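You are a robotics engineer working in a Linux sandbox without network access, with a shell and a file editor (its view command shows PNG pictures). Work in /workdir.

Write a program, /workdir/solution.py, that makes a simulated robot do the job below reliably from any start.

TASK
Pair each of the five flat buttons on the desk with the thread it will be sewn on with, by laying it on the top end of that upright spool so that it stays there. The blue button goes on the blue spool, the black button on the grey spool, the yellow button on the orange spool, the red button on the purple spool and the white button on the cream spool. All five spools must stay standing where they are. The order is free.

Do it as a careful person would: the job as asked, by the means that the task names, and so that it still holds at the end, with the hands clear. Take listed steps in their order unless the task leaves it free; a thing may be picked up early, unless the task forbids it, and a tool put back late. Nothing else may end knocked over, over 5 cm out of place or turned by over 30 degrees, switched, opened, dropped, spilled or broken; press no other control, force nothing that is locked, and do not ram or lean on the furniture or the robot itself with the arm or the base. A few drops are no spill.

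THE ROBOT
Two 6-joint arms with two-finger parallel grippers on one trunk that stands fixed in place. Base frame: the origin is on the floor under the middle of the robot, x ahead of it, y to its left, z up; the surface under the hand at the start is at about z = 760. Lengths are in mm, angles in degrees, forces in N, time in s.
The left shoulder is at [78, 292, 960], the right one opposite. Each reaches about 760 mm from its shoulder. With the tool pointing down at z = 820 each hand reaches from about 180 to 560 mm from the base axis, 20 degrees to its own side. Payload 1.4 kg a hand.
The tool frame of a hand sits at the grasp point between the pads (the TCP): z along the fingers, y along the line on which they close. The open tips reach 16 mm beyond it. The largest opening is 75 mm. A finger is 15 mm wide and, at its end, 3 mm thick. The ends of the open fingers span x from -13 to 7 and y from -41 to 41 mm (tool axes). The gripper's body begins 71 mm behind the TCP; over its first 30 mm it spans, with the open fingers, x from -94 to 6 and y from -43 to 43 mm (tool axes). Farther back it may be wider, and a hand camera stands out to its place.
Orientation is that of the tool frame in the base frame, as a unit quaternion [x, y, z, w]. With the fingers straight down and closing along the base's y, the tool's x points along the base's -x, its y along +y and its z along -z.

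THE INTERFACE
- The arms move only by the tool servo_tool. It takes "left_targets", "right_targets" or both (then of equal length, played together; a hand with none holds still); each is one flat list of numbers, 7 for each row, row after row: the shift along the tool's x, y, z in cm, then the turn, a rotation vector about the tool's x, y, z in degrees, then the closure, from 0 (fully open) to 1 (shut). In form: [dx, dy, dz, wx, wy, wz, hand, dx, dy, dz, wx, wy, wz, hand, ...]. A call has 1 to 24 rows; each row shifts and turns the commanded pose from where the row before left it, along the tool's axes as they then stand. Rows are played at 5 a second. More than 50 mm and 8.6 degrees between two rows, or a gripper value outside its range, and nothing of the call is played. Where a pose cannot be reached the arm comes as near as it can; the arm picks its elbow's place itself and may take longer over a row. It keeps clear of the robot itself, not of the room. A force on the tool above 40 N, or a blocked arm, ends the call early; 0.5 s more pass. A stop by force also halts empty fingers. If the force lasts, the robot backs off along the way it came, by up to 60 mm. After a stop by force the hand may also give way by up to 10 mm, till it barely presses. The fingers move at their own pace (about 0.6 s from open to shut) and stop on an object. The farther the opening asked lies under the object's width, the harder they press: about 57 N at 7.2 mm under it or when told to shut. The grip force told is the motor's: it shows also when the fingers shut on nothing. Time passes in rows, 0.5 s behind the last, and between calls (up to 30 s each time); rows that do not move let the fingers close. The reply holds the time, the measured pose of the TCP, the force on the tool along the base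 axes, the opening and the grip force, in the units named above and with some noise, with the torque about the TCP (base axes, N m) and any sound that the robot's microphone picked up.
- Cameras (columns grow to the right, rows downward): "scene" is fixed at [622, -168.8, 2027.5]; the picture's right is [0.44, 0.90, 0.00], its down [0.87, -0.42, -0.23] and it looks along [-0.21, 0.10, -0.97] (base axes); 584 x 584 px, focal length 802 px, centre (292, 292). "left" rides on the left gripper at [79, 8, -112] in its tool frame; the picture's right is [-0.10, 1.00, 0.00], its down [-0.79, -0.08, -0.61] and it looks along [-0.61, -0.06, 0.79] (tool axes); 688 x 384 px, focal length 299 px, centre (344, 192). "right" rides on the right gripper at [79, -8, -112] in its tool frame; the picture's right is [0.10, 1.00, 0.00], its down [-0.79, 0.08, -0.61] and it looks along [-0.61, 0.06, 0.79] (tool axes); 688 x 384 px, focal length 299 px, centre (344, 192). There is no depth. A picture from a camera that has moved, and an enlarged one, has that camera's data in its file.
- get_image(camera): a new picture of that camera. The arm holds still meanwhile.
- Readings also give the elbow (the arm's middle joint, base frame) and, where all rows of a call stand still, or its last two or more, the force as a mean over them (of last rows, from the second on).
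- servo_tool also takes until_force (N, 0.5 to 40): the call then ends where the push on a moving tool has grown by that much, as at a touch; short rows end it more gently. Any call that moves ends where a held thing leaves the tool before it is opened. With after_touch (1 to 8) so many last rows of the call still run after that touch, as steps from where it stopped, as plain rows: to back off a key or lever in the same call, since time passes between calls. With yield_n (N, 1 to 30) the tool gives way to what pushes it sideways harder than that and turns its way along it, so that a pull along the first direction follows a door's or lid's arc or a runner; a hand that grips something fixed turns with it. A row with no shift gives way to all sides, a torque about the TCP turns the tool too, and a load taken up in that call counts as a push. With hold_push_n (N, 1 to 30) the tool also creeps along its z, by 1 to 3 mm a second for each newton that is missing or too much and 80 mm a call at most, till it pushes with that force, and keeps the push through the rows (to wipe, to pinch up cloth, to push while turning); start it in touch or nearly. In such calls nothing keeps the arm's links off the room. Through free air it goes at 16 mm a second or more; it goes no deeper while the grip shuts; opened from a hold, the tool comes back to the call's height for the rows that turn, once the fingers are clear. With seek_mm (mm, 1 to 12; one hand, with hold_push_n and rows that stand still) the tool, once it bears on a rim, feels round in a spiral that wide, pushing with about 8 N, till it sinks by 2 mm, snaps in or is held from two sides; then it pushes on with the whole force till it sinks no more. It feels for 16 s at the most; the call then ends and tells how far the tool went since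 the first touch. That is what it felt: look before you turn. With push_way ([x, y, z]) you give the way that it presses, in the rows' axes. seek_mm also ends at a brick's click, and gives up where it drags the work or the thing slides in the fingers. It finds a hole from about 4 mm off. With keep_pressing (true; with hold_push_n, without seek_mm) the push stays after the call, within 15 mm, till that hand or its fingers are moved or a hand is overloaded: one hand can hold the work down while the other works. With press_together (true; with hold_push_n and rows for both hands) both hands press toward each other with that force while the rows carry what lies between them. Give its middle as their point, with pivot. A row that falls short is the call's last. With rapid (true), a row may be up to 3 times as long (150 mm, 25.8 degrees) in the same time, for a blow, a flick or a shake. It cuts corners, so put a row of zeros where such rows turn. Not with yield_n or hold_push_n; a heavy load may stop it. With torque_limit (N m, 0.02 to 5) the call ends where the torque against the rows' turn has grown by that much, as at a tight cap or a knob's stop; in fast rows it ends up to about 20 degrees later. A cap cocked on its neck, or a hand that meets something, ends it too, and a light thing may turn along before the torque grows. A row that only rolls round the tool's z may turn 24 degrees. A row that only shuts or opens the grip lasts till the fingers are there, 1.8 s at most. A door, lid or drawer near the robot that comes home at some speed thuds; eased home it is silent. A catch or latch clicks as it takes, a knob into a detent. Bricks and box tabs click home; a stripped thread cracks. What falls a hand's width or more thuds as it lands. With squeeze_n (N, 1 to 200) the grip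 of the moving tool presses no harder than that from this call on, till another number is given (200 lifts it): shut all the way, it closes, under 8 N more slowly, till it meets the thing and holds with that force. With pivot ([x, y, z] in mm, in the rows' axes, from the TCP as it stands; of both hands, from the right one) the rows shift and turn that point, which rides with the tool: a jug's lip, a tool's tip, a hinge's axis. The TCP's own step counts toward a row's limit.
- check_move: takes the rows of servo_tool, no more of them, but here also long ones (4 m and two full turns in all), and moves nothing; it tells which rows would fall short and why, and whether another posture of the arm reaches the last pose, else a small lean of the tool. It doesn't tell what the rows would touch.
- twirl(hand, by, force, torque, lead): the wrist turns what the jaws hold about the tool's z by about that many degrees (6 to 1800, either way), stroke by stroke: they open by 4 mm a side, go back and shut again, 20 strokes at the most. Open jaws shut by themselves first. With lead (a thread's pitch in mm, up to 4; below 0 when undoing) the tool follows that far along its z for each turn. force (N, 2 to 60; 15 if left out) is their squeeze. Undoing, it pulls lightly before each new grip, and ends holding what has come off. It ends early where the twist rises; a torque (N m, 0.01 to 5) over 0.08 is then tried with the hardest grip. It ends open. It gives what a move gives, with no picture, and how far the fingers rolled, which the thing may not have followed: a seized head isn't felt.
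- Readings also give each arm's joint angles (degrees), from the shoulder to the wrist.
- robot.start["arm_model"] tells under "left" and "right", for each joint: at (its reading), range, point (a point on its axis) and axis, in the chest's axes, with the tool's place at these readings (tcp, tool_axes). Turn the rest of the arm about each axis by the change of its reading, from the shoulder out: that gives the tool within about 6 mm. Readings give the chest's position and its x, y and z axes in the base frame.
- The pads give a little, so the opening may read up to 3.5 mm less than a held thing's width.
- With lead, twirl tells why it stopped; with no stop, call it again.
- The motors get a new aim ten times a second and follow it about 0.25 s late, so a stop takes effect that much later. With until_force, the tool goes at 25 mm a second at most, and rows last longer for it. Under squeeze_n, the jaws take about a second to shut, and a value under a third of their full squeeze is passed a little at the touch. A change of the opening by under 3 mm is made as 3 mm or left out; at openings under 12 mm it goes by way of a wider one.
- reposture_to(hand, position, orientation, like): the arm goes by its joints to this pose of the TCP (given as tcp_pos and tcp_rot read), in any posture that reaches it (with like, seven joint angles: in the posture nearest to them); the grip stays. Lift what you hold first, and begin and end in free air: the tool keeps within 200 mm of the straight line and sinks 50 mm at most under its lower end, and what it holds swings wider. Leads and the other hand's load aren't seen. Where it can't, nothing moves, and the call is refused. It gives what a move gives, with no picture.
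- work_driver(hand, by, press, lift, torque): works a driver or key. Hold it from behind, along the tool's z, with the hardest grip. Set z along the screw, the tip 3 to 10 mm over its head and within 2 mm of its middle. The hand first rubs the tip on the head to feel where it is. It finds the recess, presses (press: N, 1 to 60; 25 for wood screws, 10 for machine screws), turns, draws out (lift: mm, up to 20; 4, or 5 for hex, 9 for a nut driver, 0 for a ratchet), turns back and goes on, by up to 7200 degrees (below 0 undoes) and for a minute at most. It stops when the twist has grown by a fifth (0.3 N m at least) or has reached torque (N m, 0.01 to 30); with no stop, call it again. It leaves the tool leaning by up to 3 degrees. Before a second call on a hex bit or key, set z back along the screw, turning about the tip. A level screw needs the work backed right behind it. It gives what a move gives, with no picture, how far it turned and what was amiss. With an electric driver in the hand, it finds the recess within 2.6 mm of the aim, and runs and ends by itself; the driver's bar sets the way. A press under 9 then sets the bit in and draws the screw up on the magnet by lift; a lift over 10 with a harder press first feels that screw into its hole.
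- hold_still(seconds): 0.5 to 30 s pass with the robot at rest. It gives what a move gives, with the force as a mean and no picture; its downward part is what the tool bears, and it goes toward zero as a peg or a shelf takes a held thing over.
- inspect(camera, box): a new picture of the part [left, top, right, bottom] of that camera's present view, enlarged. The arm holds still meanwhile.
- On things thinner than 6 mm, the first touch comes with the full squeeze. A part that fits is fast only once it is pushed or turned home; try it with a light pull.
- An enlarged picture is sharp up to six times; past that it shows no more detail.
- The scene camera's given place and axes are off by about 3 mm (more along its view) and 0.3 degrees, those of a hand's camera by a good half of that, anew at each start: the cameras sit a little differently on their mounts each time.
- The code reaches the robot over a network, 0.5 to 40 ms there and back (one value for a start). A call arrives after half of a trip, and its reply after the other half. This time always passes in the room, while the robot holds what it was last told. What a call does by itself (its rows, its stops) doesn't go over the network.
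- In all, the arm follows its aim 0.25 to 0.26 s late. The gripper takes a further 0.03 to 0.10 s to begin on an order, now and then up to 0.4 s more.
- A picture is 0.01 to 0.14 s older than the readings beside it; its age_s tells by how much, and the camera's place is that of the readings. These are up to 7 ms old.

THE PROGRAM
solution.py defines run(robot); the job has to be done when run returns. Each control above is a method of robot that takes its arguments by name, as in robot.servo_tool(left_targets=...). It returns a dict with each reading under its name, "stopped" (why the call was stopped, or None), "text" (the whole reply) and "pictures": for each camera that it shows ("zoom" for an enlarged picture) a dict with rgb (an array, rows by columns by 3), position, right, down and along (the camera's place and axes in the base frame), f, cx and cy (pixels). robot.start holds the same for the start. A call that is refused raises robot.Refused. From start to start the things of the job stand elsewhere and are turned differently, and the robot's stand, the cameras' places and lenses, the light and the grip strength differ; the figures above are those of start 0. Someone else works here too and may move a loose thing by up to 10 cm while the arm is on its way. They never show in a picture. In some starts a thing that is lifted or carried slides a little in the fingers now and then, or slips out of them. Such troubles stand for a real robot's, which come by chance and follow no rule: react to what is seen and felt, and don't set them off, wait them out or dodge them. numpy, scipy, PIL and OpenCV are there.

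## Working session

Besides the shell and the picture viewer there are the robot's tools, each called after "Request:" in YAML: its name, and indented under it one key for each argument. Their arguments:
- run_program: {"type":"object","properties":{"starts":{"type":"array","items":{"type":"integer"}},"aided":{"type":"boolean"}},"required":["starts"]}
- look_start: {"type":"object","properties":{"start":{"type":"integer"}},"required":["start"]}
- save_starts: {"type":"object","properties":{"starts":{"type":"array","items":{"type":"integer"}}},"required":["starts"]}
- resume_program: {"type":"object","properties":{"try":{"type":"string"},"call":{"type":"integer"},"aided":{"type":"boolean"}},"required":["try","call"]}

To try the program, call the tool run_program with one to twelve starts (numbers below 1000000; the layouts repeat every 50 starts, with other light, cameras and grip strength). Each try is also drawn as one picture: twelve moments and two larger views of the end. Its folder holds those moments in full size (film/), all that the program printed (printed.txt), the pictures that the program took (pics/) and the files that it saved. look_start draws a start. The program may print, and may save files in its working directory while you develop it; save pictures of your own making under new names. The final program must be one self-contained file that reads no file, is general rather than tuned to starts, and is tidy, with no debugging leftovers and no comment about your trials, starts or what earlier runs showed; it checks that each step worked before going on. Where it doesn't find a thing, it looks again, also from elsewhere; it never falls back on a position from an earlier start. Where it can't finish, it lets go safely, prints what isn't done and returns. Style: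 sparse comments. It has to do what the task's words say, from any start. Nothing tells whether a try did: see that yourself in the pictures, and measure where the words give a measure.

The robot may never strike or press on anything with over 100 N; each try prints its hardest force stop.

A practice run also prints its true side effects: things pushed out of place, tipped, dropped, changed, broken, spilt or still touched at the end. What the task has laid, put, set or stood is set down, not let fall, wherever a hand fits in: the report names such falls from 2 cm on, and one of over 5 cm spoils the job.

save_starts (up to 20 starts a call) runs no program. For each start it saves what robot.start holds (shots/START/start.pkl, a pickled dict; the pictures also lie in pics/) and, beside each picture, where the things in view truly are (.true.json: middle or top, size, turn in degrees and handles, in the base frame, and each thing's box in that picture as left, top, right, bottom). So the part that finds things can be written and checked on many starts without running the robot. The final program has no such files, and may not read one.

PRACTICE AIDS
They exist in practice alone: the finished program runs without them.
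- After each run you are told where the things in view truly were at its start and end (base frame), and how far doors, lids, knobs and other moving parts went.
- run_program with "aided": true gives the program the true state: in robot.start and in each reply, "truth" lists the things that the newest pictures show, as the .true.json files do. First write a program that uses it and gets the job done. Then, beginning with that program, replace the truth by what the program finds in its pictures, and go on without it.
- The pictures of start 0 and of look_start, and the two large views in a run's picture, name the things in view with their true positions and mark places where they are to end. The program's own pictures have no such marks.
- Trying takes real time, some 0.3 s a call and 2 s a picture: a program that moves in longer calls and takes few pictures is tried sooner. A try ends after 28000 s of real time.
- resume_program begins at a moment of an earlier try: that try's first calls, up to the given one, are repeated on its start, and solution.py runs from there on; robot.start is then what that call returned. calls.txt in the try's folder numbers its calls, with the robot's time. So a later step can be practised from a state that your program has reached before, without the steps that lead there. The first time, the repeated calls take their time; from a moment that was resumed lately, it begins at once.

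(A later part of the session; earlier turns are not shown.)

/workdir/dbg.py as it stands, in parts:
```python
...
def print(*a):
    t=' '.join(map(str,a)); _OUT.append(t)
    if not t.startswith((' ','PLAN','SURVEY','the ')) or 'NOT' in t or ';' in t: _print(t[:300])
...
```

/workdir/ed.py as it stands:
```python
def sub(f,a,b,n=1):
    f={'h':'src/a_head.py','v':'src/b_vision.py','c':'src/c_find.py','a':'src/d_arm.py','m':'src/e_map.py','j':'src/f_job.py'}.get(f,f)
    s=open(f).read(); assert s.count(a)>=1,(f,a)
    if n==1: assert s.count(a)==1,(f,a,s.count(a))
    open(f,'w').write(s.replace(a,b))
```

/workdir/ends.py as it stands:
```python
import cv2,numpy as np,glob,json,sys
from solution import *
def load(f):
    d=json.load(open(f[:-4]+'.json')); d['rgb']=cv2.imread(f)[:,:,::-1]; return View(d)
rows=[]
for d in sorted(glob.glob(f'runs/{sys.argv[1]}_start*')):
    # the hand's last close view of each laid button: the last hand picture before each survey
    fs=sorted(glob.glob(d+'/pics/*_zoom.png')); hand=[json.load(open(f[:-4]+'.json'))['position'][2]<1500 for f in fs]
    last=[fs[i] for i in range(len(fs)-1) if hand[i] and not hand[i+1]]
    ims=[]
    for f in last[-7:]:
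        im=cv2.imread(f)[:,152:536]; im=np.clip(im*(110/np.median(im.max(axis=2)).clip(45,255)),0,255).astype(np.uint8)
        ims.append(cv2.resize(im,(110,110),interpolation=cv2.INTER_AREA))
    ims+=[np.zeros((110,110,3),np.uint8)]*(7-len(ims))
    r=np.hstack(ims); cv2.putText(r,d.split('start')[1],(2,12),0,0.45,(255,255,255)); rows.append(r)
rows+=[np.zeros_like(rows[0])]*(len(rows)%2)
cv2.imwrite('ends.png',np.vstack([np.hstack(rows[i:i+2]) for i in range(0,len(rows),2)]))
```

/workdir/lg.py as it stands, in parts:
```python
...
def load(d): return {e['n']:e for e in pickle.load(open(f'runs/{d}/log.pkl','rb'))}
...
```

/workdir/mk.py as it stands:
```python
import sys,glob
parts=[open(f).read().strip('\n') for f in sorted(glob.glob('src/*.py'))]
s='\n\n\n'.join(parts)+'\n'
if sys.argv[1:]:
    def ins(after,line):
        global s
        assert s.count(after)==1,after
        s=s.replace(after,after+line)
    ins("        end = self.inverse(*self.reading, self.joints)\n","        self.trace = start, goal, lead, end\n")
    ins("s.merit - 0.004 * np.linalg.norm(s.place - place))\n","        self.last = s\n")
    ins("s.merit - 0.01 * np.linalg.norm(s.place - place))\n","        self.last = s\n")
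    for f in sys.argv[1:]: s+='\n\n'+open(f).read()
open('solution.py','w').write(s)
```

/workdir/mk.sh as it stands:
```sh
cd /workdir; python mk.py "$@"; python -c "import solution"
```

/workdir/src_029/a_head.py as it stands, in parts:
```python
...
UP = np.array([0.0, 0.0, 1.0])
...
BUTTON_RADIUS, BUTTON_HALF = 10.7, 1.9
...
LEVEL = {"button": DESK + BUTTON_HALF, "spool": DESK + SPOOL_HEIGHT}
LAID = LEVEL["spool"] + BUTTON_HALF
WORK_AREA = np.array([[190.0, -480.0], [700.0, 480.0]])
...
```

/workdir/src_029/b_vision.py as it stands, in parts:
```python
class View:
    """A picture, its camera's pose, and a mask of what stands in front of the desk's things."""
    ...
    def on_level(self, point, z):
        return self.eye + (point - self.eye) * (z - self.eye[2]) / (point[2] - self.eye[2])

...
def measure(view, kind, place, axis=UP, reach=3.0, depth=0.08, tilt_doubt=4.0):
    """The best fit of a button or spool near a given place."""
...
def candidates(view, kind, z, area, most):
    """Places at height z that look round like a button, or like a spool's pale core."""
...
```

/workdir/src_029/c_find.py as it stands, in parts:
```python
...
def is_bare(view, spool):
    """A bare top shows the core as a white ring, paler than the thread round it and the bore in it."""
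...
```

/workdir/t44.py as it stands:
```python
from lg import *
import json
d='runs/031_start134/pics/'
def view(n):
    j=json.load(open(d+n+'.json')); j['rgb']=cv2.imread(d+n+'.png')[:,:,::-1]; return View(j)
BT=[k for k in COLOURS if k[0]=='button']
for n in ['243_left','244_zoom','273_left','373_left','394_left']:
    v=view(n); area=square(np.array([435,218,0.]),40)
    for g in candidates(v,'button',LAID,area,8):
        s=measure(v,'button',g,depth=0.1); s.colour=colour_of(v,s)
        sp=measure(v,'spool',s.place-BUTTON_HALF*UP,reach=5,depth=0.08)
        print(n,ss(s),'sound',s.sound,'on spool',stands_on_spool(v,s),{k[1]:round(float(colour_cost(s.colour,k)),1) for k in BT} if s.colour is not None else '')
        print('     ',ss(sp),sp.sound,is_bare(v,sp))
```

```bash
cd /workdir && python - <<'E'
from ed import sub
sub('c','''def stands_on_spool(view, button):
''','''def is_shoulder(view, button):
    """Whether what seems a raised button is only the round shoulder of a bare spool."""
    spool = measure(view, "spool", button.place - BUTTON_HALF * UP, reach=5)
    return spool.sound and is_bare(view, spool)


def stands_on_spool(view, button):
''')
sub('c','''    view.hidden = before
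    return spool.sound
''','''    view.hidden = before
    return spool.sound and not is_shoulder(view, button)
''')
sub('c','s.merit > 0.35 * s.visible.mean()','s.merit > 0.28 * s.visible.mean()')
sub('j','''        if not s.sound:
            return False
''','''        if not s.sound or level == LAID and is_shoulder(view, s):
            return False
''')
E
sh mk.sh; cat > t46.py <<'E'
from lg import *
import json
from multiprocessing import Pool
cv2.setNumThreads(1)
def one(d):
    out=[]
    fs=[f for f in sorted(glob.glob(d+'/pics/*_zoom.json'))]
    sc=[f for f in fs if json.load(open(f))['position'][2]>1500]
    n=next(i for i,f in enumerate(fs) if f not in sc)
    for tag,group in (('first',sc[:n]),('last',sc[-n:])):
        S=[]
        for f in group:
            j=json.load(open(f)); j['rgb']=cv2.imread(f[:-4]+'png')[:,:,::-1]; v=View(j)
            for g in candidates(v,'spool',LEVEL['spool'],WORK_AREA,8):
                s=measure(v,'spool',g,depth=0.1)
                if s.sound and s.visible[0]>=.5 and is_bare(v,s): S.append((v.on_level(s.place,818)[:2].round(),round(s.merit/s.visible.mean(),2)))
        out.append((d[5:],tag,S))
    return out
if __name__=='__main__':
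    with Pool(2) as p: R=sum(p.map(one,sorted(glob.glob('runs/02[79]_*')+glob.glob('runs/031_*')),1),[])
    m=np.array([s[1] for r in R if r[1]=='first' for s in r[2]]); print(len(m),np.percentile(m,[0,1,5,50]))
    for r in R:
        low=[s for s in r[2] if s[1]<0.4 or r[1]=='last']
        if low: print(r[0],r[1],low)
E
time OMP_NUM_THREADS=1 OPENBLAS_NUM_THREADS=1 python t46.py; python t44.py | grep -c "sound True on spool True"; python t44.py | grep "sound True" | cut -c1-130
```

```text
421 [0.36 0.49 0.52 0.62]
027_start122 first [(array([317., -43.]), np.float64(0.36))]
1
243_left button [440.6 222.3 814.9] lean[ 0.7 -1.7] sup[73] vis[100] m0.36 col[14  1  6] sound True on spool False {'blue': 11.5, 
244_zoom button [437.6 221.9 817.5] lean[ 0.7 -3.7] sup[75] vis[100] m0.35 col[ 2  2 10] sound True on spool False {'blue': 12.3, 
273_left button [438.3 221.5 816.9] lean[-2.2 -2.6] sup[82] vis[100] m0.39 col[14  1  6] sound True on spool False {'blue': 11.4, 
373_left button [440.8 221.9 814. ] lean[-0.6 -1.8] sup[76] vis[100] m0.37 col[15  1  5] sound True on spool False {'blue': 11.3, 
394_left button [455.9 218.4 838.3] lean[ 0.3 -0.5] sup[73] vis[100] m0.46 col[43 -4 -7] sound True on spool True {'blue': 9.7, 'b
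real	3m46.858s
user	6m45.363s
sys	0m5.750s
```

```bash
cd /workdir && sh mk.sh && mkdir -p src_032 && cp src/* src_032/ && md5sum solution.py && awk 'length>120' solution.py | wc -l && grep -n "open(\|pickle\|truth\|TODO\|debug" solution.py; diff runs/031_start134/solution.py solution.py
```

```text
d73f35538845b463f4ce1ab29af6d4ef  solution.py
0
406a407,412
> def is_shoulder(view, button):
>     """Whether what seems a raised button is only the round shoulder of a bare spool."""
>     spool = measure(view, "spool", button.place - BUTTON_HALF * UP, reach=5)
>     return spool.sound and is_bare(view, spool)
> 
> 
412c418
<     return spool.sound
---
>     return spool.sound and not is_shoulder(view, button)
423c429
<             if kind == "spool" and not (s.merit > 0.35 * s.visible.mean() and is_bare(view, s)):
---
>             if kind == "spool" and not (s.merit > 0.28 * s.visible.mean() and is_bare(view, s)):
858c864
<         if not s.sound:
---
>         if not s.sound or level == LAID and is_shoulder(view, s):
```

Request:
run_program:
  starts: [184,144,145,146,148,150,152,153,155,157,158,159]

```text
start 184: the program ran to its end; ended at 303 s after 305 calls; force stops 0; side effects: none; picture: runs/032_start184/film.png
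truly, at the start (base frame, mm): button middle [346.0, -242.0, 762.0], turned 174.0 degrees; thread spool middle [510.0, -260.0, 789.0], turned -90.0 degrees; button middle [348.0, -132.0, 762.0], turned -24.0 degrees; thread spool middle [488.0, -128.0, 789.0], turned 176.0 degrees; button middle [405.0, -106.0, 762.0], turned 124.0 degrees; thread spool middle [543.0, -10.0, 789.0], turned -88.0 degrees; button middle [376.0, 83.0, 762.0], turned 97.0 degrees; thread spool middle [486.0, 140.0, 789.0], turned 151.0 degrees; button middle [385.0, 162.0, 762.0], turned -151.0 degrees; thread spool middle [435.0, 218.0, 789.0], turned 171.0 degrees; sewing thread middle [635.0, -318.0, 760.0]
truly, at the end (base frame, mm): button middle [511.0, -261.0, 820.0], turned 170.0 degrees; thread spool middle [510.0, -260.0, 789.0], turned -90.0 degrees; button middle [486.0, -128.0, 820.0], turned -30.0 degrees; thread spool middle [488.0, -128.0, 789.0], turned 176.0 degrees; button middle [542.0, -11.0, 820.0], turned 123.0 degrees; thread spool middle [543.0, -10.0, 789.0], turned -88.0 degrees; button middle [487.0, 141.0, 820.0], turned 106.0 degrees; thread spool middle [486.0, 140.0, 789.0], turned 151.0 degrees; button middle [434.0, 218.0, 820.0], turned -145.0 degrees; thread spool middle [435.0, 218.0, 789.0], turned 171.0 degrees; wrist strap middle [626.0, -480.0, 762.0]
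the blue button lies on the blue spool
the black button lies on the grey spool
the yellow button lies on the orange spool
the red button lies on the purple spool
the white button lies on the cream spool

start 144: the program ran to its end; ended at 291 s after 304 calls; force stops 0; side effects: none; picture: runs/032_start144/film.png
truly, at the start (base frame, mm): button middle [388.0, -225.0, 762.0], turned 116.0 degrees; thread spool middle [510.0, -210.0, 789.0], turned -90.0 degrees; button middle [337.0, -129.0, 762.0], turned -20.0 degrees; thread spool middle [511.0, -106.0, 789.0], turned 178.0 degrees; button middle [372.0, -80.0, 762.0], turned -32.0 degrees; thread spool middle [533.0, -48.0, 789.0], turned -159.0 degrees; button middle [384.0, 137.0, 762.0], turned 166.0 degrees; thread spool middle [497.0, 80.0, 789.0], turned -36.0 degrees; button middle [387.0, 306.0, 762.0], turned 86.0 degrees; thread spool middle [449.0, 269.0, 789.0], turned -41.0 degrees; sewing thread middle [635.0, -268.0, 760.0]; wrist strap middle [626.0, -430.0, 762.0]; pair of shorts middle [717.0, -46.0, 766.0], its own corners [[639.0, 87.0, 761.0], [625.0, 91.0, 761.0], [655.0, -271.0, 762.0], [605.0, -148.0, 762.0]], 56% lying open
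truly, at the end (base frame, mm): button middle [510.0, -211.0, 820.0], turned 115.0 degrees; thread spool middle [510.0, -210.0, 789.0], turned -90.0 degrees; button middle [509.0, -107.0, 820.0], turned -25.0 degrees; thread spool middle [511.0, -106.0, 789.0], turned 178.0 degrees; button middle [533.0, -48.0, 820.0], turned -35.0 degrees; thread spool middle [533.0, -48.0, 789.0], turned -159.0 degrees; button middle [499.0, 80.0, 820.0], turned 165.0 degrees; thread spool middle [497.0, 80.0, 789.0], turned -36.0 degrees; button middle [450.0, 269.0, 820.0], turned 91.0 degrees; thread spool middle [449.0, 269.0, 789.0], turned -41.0 degrees
the blue button lies on the blue spool
the black button lies on the grey spool
the yellow button lies on the orange spool
the red button lies on the purple spool
the white button lies on the cream spool

start 145: the program ran to its end; ended at 302 s after 292 calls; force stops 0; side effects: none; picture: runs/032_start145/film.png
truly, at the start (base frame, mm): button middle [343.0, -320.0, 762.0], turned -71.0 degrees; thread spool middle [492.0, -254.0, 789.0], turned -97.0 degrees; button middle [308.0, -202.0, 762.0], turned -106.0 degrees; thread spool middle [456.0, -143.0, 789.0], turned 151.0 degrees; button middle [325.0, -90.0, 762.0], turned -148.0 degrees; thread spool middle [530.0, -55.0, 789.0], turned 116.0 degrees; button middle [385.0, 69.0, 762.0], turned 46.0 degrees; thread spool middle [484.0, 128.0, 789.0], turned -151.0 degrees; button middle [348.0, 163.0, 762.0], turned -147.0 degrees; thread spool middle [457.0, 218.0, 789.0], turned -31.0 degrees; sewing thread middle [635.0, -318.0, 760.0]
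truly, at the end (base frame, mm): button middle [492.0, -254.0, 820.0], turned -76.0 degrees; thread spool middle [492.0, -254.0, 789.0], turned -97.0 degrees; button middle [456.0, -143.0, 820.0], turned -107.0 degrees; thread spool middle [456.0, -143.0, 789.0], turned 151.0 degrees; button middle [529.0, -55.0, 820.0], turned -156.0 degrees; thread spool middle [530.0, -55.0, 789.0], turned 116.0 degrees; button middle [483.0, 128.0, 820.0], turned 54.0 degrees; thread spool middle [484.0, 128.0, 789.0], turned -151.0 degrees; button middle [456.0, 219.0, 820.0], turned -137.0 degrees; thread spool middle [457.0, 218.0, 789.0], turned -31.0 degrees
blue button: the blue button has moved
the blue button lies on the blue spool
the black button lies on the grey spool
the yellow button lies on the orange spool
the red button lies on the purple spool
the white button lies on the cream spool

start 146: the program ran to its end; ended at 292 s after 290 calls; force stops 0; side effects: none; picture: runs/032_start146/film.png
truly, at the start (base frame, mm): button middle [372.0, -302.0, 762.0], turned 92.0 degrees; thread spool middle [458.0, -354.0, 789.0], turned 56.0 degrees; button middle [369.0, -213.0, 762.0], turned 103.0 degrees; thread spool middle [465.0, -206.0, 789.0], turned 80.0 degrees; button middle [439.0, -166.0, 762.0], turned 20.0 degrees; thread spool middle [520.0, -84.0, 789.0], turned -58.0 degrees; button middle [416.0, 49.0, 762.0], turned -46.0 degrees; thread spool middle [521.0, 25.0, 789.0], turned -167.0 degrees; button middle [421.0, 194.0, 762.0], turned 41.0 degrees; thread spool middle [514.0, 163.0, 789.0], turned 154.0 degrees; sewing thread middle [635.0, -368.0, 760.0]; pair of shorts middle [717.0, -146.0, 766.0], its own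 corners [[639.0, -13.0, 761.0], [625.0, -9.0, 761.0], [655.0, -371.0, 762.0], [605.0, -248.0, 762.0]], 56% lying open
truly, at the end (base frame, mm): button middle [457.0, -354.0, 820.0], turned 88.0 degrees; thread spool middle [458.0, -354.0, 789.0], turned 56.0 degrees; button middle [465.0, -207.0, 820.0], turned 102.0 degrees; thread spool middle [465.0, -206.0, 789.0], turned 80.0 degrees; button middle [519.0, -83.0, 820.0], turned 26.0 degrees; thread spool middle [520.0, -84.0, 789.0], turned -58.0 degrees; button middle [521.0, 25.0, 820.0], turned -43.0 degrees; thread spool middle [521.0, 25.0, 789.0], turned -167.0 degrees; button middle [514.0, 162.0, 820.0], turned 41.0 degrees; thread spool middle [514.0, 163.0, 789.0], turned 154.0 degrees; wrist strap middle [626.0, -530.0, 762.0]
the blue button lies on the blue spool
the black button lies on the grey spool
the yellow button lies on the orange spool
the red button lies on the purple spool
the white button lies on the cream spool

start 148: the program ran to its end; ended at 299 s after 332 calls; force stops 0; side effects: none; picture: runs/032_start148/film.png
truly, at the start (base frame, mm): button middle [462.0, -262.0, 762.0], turned -149.0 degrees; thread spool middle [518.0, -275.0, 789.0], turned 81.0 degrees; button middle [358.0, -149.0, 762.0], turned -118.0 degrees; thread spool middle [507.0, -171.0, 789.0], turned 66.0 degrees; button middle [387.0, -99.0, 762.0], turned 13.0 degrees; thread spool middle [584.0, -71.0, 789.0], turned 174.0 degrees; button middle [488.0, 95.0, 762.0], turned 145.0 degrees; thread spool middle [545.0, 116.0, 789.0], turned -31.0 degrees; button middle [476.0, 289.0, 762.0], turned -8.0 degrees; thread spool middle [519.0, 190.0, 789.0], turned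 42.0 degrees
truly, at the end (base frame, mm): button middle [516.0, -275.0, 820.0], turned -135.0 degrees; thread spool middle [518.0, -275.0, 789.0], turned 81.0 degrees; button middle [507.0, -171.0, 820.0], turned -125.0 degrees; thread spool middle [507.0, -171.0, 789.0], turned 66.0 degrees; button middle [583.0, -71.0, 820.0], turned 8.0 degrees; thread spool middle [584.0, -71.0, 789.0], turned 174.0 degrees; button middle [544.0, 116.0, 820.0], turned 133.0 degrees; thread spool middle [545.0, 116.0, 789.0], turned -31.0 degrees; button middle [518.0, 189.0, 820.0], turned -16.0 degrees; thread spool middle [519.0, 190.0, 789.0], turned 42.0 degrees
the blue button lies on the blue spool
the black button lies on the grey spool
the yellow button lies on the orange spool
the red button lies on the purple spool
the white button lies on the cream spool

start 150: the program ran to its end; ended at 297 s after 297 calls; force stops 0; side effects: none; picture: runs/032_start150/film.png
truly, at the start (base frame, mm): button middle [438.0, -331.0, 762.0], turned -103.0 degrees; thread spool middle [536.0, -268.0, 789.0], turned -69.0 degrees; button middle [446.0, -191.0, 762.0], turned -121.0 degrees; thread spool middle [539.0, -191.0, 789.0], turned -43.0 degrees; button middle [402.0, -128.0, 762.0], turned -85.0 degrees; thread spool middle [508.0, -37.0, 789.0], turned -31.0 degrees; button middle [450.0, 100.0, 762.0], turned -90.0 degrees; thread spool middle [552.0, 100.0, 789.0], turned -23.0 degrees; button middle [361.0, 167.0, 762.0], turned -175.0 degrees; thread spool middle [472.0, 226.0, 789.0], turned -86.0 degrees
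truly, at the end (base frame, mm): button middle [536.0, -267.0, 820.0], turned -98.0 degrees; thread spool middle [536.0, -268.0, 789.0], turned -69.0 degrees; button middle [538.0, -191.0, 820.0], turned -122.0 degrees; thread spool middle [539.0, -191.0, 789.0], turned -43.0 degrees; button middle [508.0, -37.0, 820.0], turned -82.0 degrees; thread spool middle [508.0, -37.0, 789.0], turned -31.0 degrees; button middle [552.0, 100.0, 820.0], turned -88.0 degrees; thread spool middle [552.0, 100.0, 789.0], turned -23.0 degrees; button middle [472.0, 226.0, 820.0], turned -167.0 degrees; thread spool middle [472.0, 226.0, 789.0], turned -86.0 degrees
the blue button lies on the blue spool
the black button lies on the grey spool
the yellow button lies on the orange spool
the red button lies on the purple spool
the white button lies on the cream spool

start 152: the program ran to its end; ended at 289 s after 322 calls; force stops 0; side effects: none; picture: runs/032_start152/film.png
truly, at the start (base frame, mm): button middle [438.0, -200.0, 762.0], turned -135.0 degrees; thread spool middle [497.0, -212.0, 789.0], turned -44.0 degrees; button middle [447.0, -116.0, 762.0], turned 108.0 degrees; thread spool middle [509.0, -154.0, 789.0], turned -169.0 degrees; button middle [443.0, -36.0, 762.0], turned -44.0 degrees; thread spool middle [494.0, 1.0, 789.0], turned 79.0 degrees; button middle [381.0, 156.0, 762.0], turned -81.0 degrees; thread spool middle [504.0, 149.0, 789.0], turned 165.0 degrees; button middle [339.0, 297.0, 762.0], turned -95.0 degrees; thread spool middle [497.0, 268.0, 789.0], turned -151.0 degrees; sewing thread middle [635.0, -268.0, 760.0]; pair of shorts middle [717.0, -46.0, 766.0], its own corners [[639.0, 87.0, 761.0], [625.0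, 91.0, 761.0], [655.0, -271.0, 762.0], [605.0, -148.0, 762.0]], 56% lying open; wrist strap middle [626.0, -430.0, 762.0]
truly, at the end (base frame, mm): button middle [496.0, -213.0, 820.0], turned -128.0 degrees; thread spool middle [497.0, -212.0, 789.0], turned -44.0 degrees; button middle [509.0, -155.0, 820.0], turned 87.0 degrees; thread spool middle [509.0, -154.0, 789.0], turned -169.0 degrees; button middle [495.0, 1.0, 820.0], turned -44.0 degrees; thread spool middle [494.0, 1.0, 789.0], turned 79.0 degrees; button middle [504.0, 149.0, 820.0], turned -77.0 degrees; thread spool middle [504.0, 149.0, 789.0], turned 165.0 degrees; button middle [497.0, 268.0, 820.0], turned -97.0 degrees; thread spool middle [497.0, 268.0, 789.0], turned -151.0 degrees
the blue button lies on the blue spool
the black button lies on the grey spool
the yellow button lies on the orange spool
the red button lies on the purple spool
the white button lies on the cream spool

start 153: the program ran to its end; ended at 358 s after 370 calls; force stops 0; side effects: none; picture: runs/032_start153/film.png
truly, at the start (base frame, mm): button middle [474.0, -359.0, 762.0], turned 33.0 degrees; thread spool middle [582.0, -303.0, 789.0], turned -125.0 degrees; button middle [491.0, -233.0, 762.0], turned -8.0 degrees; thread spool middle [551.0, -177.0, 789.0], turned 91.0 degrees; button middle [487.0, -155.0, 762.0], turned 164.0 degrees; thread spool middle [581.0, -76.0, 789.0], turned 101.0 degrees; button middle [416.0, 15.0, 762.0], turned -165.0 degrees; thread spool middle [517.0, 47.0, 789.0], turned -163.0 degrees; button middle [476.0, 169.0, 762.0], turned 27.0 degrees; thread spool middle [536.0, 129.0, 789.0], turned 77.0 degrees; wrist strap middle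 [676.0, -530.0, 762.0]
truly, at the end (base frame, mm): button middle [582.0, -302.0, 820.0], turned 35.0 degrees; thread spool middle [582.0, -303.0, 789.0], turned -125.0 degrees; button middle [552.0, -176.0, 820.0], turned -5.0 degrees; thread spool middle [551.0, -177.0, 789.0], turned 91.0 degrees; button middle [581.0, -75.0, 820.0], turned 168.0 degrees; thread spool middle [581.0, -76.0, 789.0], turned 101.0 degrees; button middle [517.0, 46.0, 820.0], turned -158.0 degrees; thread spool middle [517.0, 47.0, 789.0], turned -163.0 degrees; button middle [536.0, 129.0, 820.0], turned 35.0 degrees; thread spool middle [536.0, 129.0, 789.0], turned 77.0 degrees
red button: the red button has moved
the blue button lies on the blue spool
the black button lies on the grey spool
the yellow button lies on the orange spool
the red button lies on the purple spool
the white button lies on the cream spool

start 155: the program ran to its end; ended at 282 s after 302 calls; force stops 0; side effects: none; picture: runs/032_start155/film.png
truly, at the start (base frame, mm): button middle [384.0, -339.0, 762.0], turned 55.0 degrees; thread spool middle [460.0, -300.0, 789.0], turned 119.0 degrees; button middle [372.0, -179.0, 762.0], turned 43.0 degrees; thread spool middle [438.0, -220.0, 789.0], turned 7.0 degrees; button middle [376.0, -146.0, 762.0], turned 100.0 degrees; thread spool middle [488.0, -39.0, 789.0], turned -132.0 degrees; button middle [322.0, 102.0, 762.0], turned -13.0 degrees; thread spool middle [507.0, 102.0, 789.0], turned -38.0 degrees; button middle [348.0, 197.0, 762.0], turned -156.0 degrees; thread spool middle [510.0, 170.0, 789.0], turned -90.0 degrees; sewing thread middle [635.0, -318.0, 760.0]; wrist strap middle [626.0, -480.0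, 762.0]
truly, at the end (base frame, mm): button middle [460.0, -300.0, 820.0], turned 51.0 degrees; thread spool middle [460.0, -300.0, 789.0], turned 119.0 degrees; button middle [438.0, -221.0, 820.0], turned -3.0 degrees; thread spool middle [438.0, -220.0, 789.0], turned 7.0 degrees; button middle [489.0, -39.0, 820.0], turned 103.0 degrees; thread spool middle [488.0, -39.0, 789.0], turned -132.0 degrees; button middle [507.0, 102.0, 820.0], turned -5.0 degrees; thread spool middle [507.0, 102.0, 789.0], turned -38.0 degrees; button middle [510.0, 170.0, 820.0], turned -153.0 degrees; thread spool middle [510.0, 170.0, 789.0], turned -90.0 degrees; wrist strap middle [626.0, -480.0, 762.0]
the blue button lies on the blue spool
the black button lies on the grey spool
the yellow button lies on the orange spool
the red button lies on the purple spool
the white button lies on the cream spool

start 157: the program ran to its end; ended at 314 s after 315 calls; force stops 0; side effects: none; picture: runs/032_start157/film.png
truly, at the start (base frame, mm): button middle [356.0, -203.0, 762.0], turned -125.0 degrees; thread spool middle [545.0, -197.0, 789.0], turned 153.0 degrees; button middle [419.0, -115.0, 762.0], turned 23.0 degrees; thread spool middle [529.0, -90.0, 789.0], turned -54.0 degrees; button middle [468.0, -62.0, 762.0], turned -73.0 degrees; thread spool middle [541.0, 13.0, 789.0], turned -173.0 degrees; button middle [477.0, 144.0, 762.0], turned 153.0 degrees; thread spool middle [565.0, 177.0, 789.0], turned -78.0 degrees; button middle [484.0, 325.0, 762.0], turned -177.0 degrees; thread spool middle [535.0, 246.0, 789.0], turned 113.0 degrees
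truly, at the end (base frame, mm): button middle [546.0, -197.0, 820.0], turned -128.0 degrees; thread spool middle [545.0, -197.0, 789.0], turned 153.0 degrees; button middle [528.0, -90.0, 820.0], turned 18.0 degrees; thread spool middle [529.0, -90.0, 789.0], turned -54.0 degrees; button middle [541.0, 13.0, 820.0], turned -75.0 degrees; thread spool middle [541.0, 13.0, 789.0], turned -173.0 degrees; button middle [565.0, 177.0, 820.0], turned 157.0 degrees; thread spool middle [565.0, 177.0, 789.0], turned -78.0 degrees; button middle [536.0, 246.0, 820.0], turned 177.0 degrees; thread spool middle [535.0, 246.0, 789.0], turned 113.0 degrees
black button: the black button has moved
the blue button lies on the blue spool
the black button lies on the grey spool
the yellow button lies on the orange spool
the red button lies on the purple spool
the white button lies on the cream spool

start 158: the program ran to its end; ended at 306 s after 326 calls; force stops 0; side effects: none; picture: runs/032_start158/film.png
truly, at the start (base frame, mm): button middle [457.0, -296.0, 762.0], turned -37.0 degrees; thread spool middle [578.0, -213.0, 789.0], turned -175.0 degrees; button middle [413.0, -179.0, 762.0], turned 14.0 degrees; thread spool middle [558.0, -135.0, 789.0], turned 97.0 degrees; button middle [437.0, -106.0, 762.0], turned -87.0 degrees; thread spool middle [580.0, -63.0, 789.0], turned 130.0 degrees; button middle [494.0, 69.0, 762.0], turned -77.0 degrees; thread spool middle [543.0, 92.0, 789.0], turned 101.0 degrees; button middle [462.0, 228.0, 762.0], turned 21.0 degrees; thread spool middle [518.0, 206.0, 789.0], turned -52.0 degrees
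truly, at the end (base frame, mm): button middle [577.0, -212.0, 820.0], turned -32.0 degrees; thread spool middle [578.0, -213.0, 789.0], turned -175.0 degrees; button middle [557.0, -135.0, 820.0], turned 13.0 degrees; thread spool middle [558.0, -135.0, 789.0], turned 97.0 degrees; button middle [581.0, -63.0, 820.0], turned -88.0 degrees; thread spool middle [580.0, -63.0, 789.0], turned 130.0 degrees; button middle [542.0, 93.0, 820.0], turned -97.0 degrees; thread spool middle [543.0, 92.0, 789.0], turned 101.0 degrees; button middle [519.0, 207.0, 820.0], turned 29.0 degrees; thread spool middle [518.0, 206.0, 789.0], turned -52.0 degrees
the blue button lies on the blue spool
the black button lies on the grey spool
the yellow button lies on the orange spool
the red button lies on the purple spool
the white button lies on the cream spool

start 159: the program ran to its end; ended at 306 s after 322 calls; force stops 0; side effects: none; picture: runs/032_start159/film.png
truly, at the start (base frame, mm): button middle [324.0, -286.0, 762.0], turned 59.0 degrees; thread spool middle [479.0, -292.0, 789.0], turned 41.0 degrees; button middle [350.0, -173.0, 762.0], turned -14.0 degrees; thread spool middle [486.0, -204.0, 789.0], turned 36.0 degrees; button middle [402.0, -151.0, 762.0], turned -10.0 degrees; thread spool middle [539.0, -112.0, 789.0], turned 69.0 degrees; button middle [392.0, 60.0, 762.0], turned 133.0 degrees; thread spool middle [502.0, 69.0, 789.0], turned -110.0 degrees; button middle [315.0, 211.0, 762.0], turned -36.0 degrees; thread spool middle [484.0, 207.0, 789.0], turned 25.0 degrees; sewing thread middle [635.0, -318.0, 760.0]; wrist strap middle [626.0, -480.0, 762.0]
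truly, at the end (base frame, mm): button middle [478.0, -292.0, 820.0], turned 57.0 degrees; thread spool middle [479.0, -292.0, 789.0], turned 41.0 degrees; button middle [484.0, -204.0, 820.0], turned -21.0 degrees; thread spool middle [486.0, -204.0, 789.0], turned 36.0 degrees; button middle [539.0, -112.0, 820.0], turned -12.0 degrees; thread spool middle [539.0, -112.0, 789.0], turned 69.0 degrees; button middle [502.0, 70.0, 820.0], turned 138.0 degrees; thread spool middle [502.0, 69.0, 789.0], turned -110.0 degrees; button middle [483.0, 207.0, 820.0], turned -32.0 degrees; thread spool middle [484.0, 207.0, 789.0], turned 25.0 degrees
the blue button lies on the blue spool
the black button lies on the grey spool
the yellow button lies on the orange spool
the red button lies on the purple spool
the white button lies on the cream spool
```

```bash
cd /workdir && python ends.py 032 && md5sum solution.py runs/032_start159/solution.py
```

```text
d73f35538845b463f4ce1ab29af6d4ef  solution.py
d73f35538845b463f4ce1ab29af6d4ef  runs/032_start159/solution.py
```

View /workdir/ends.png

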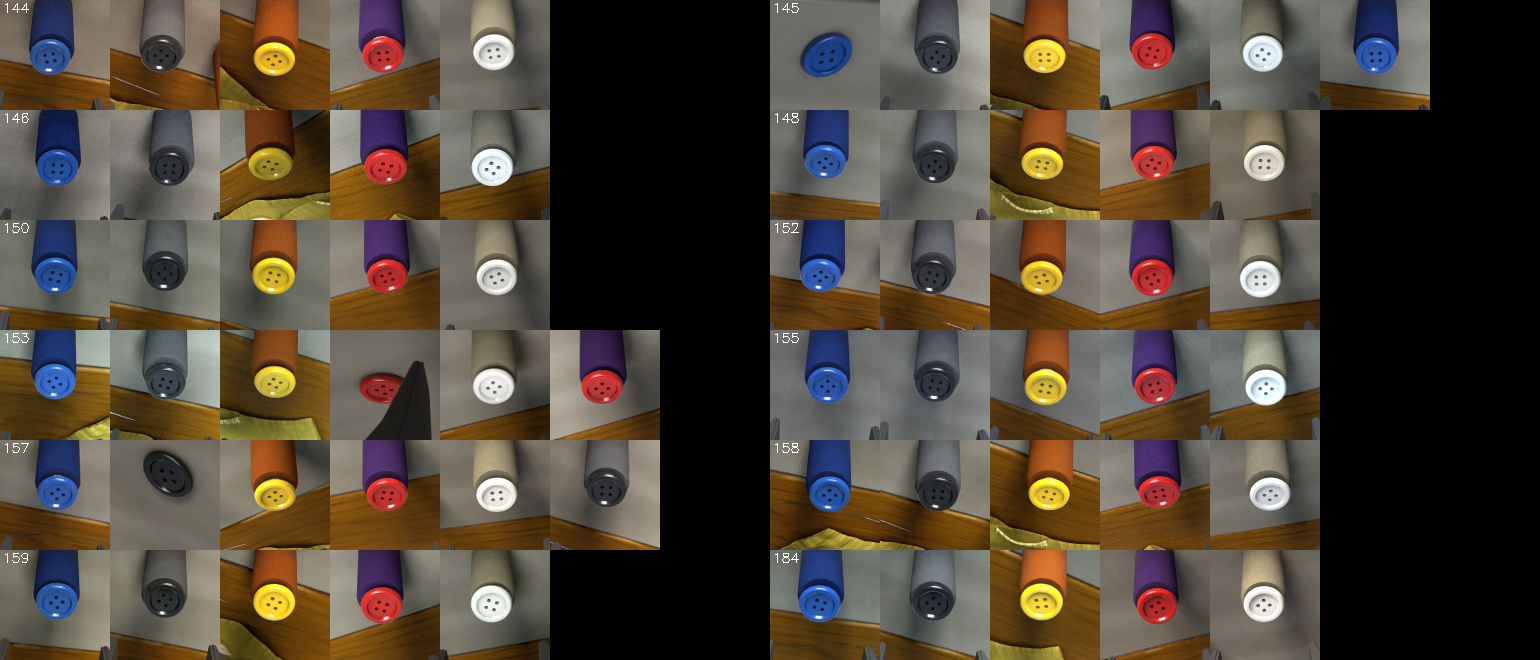

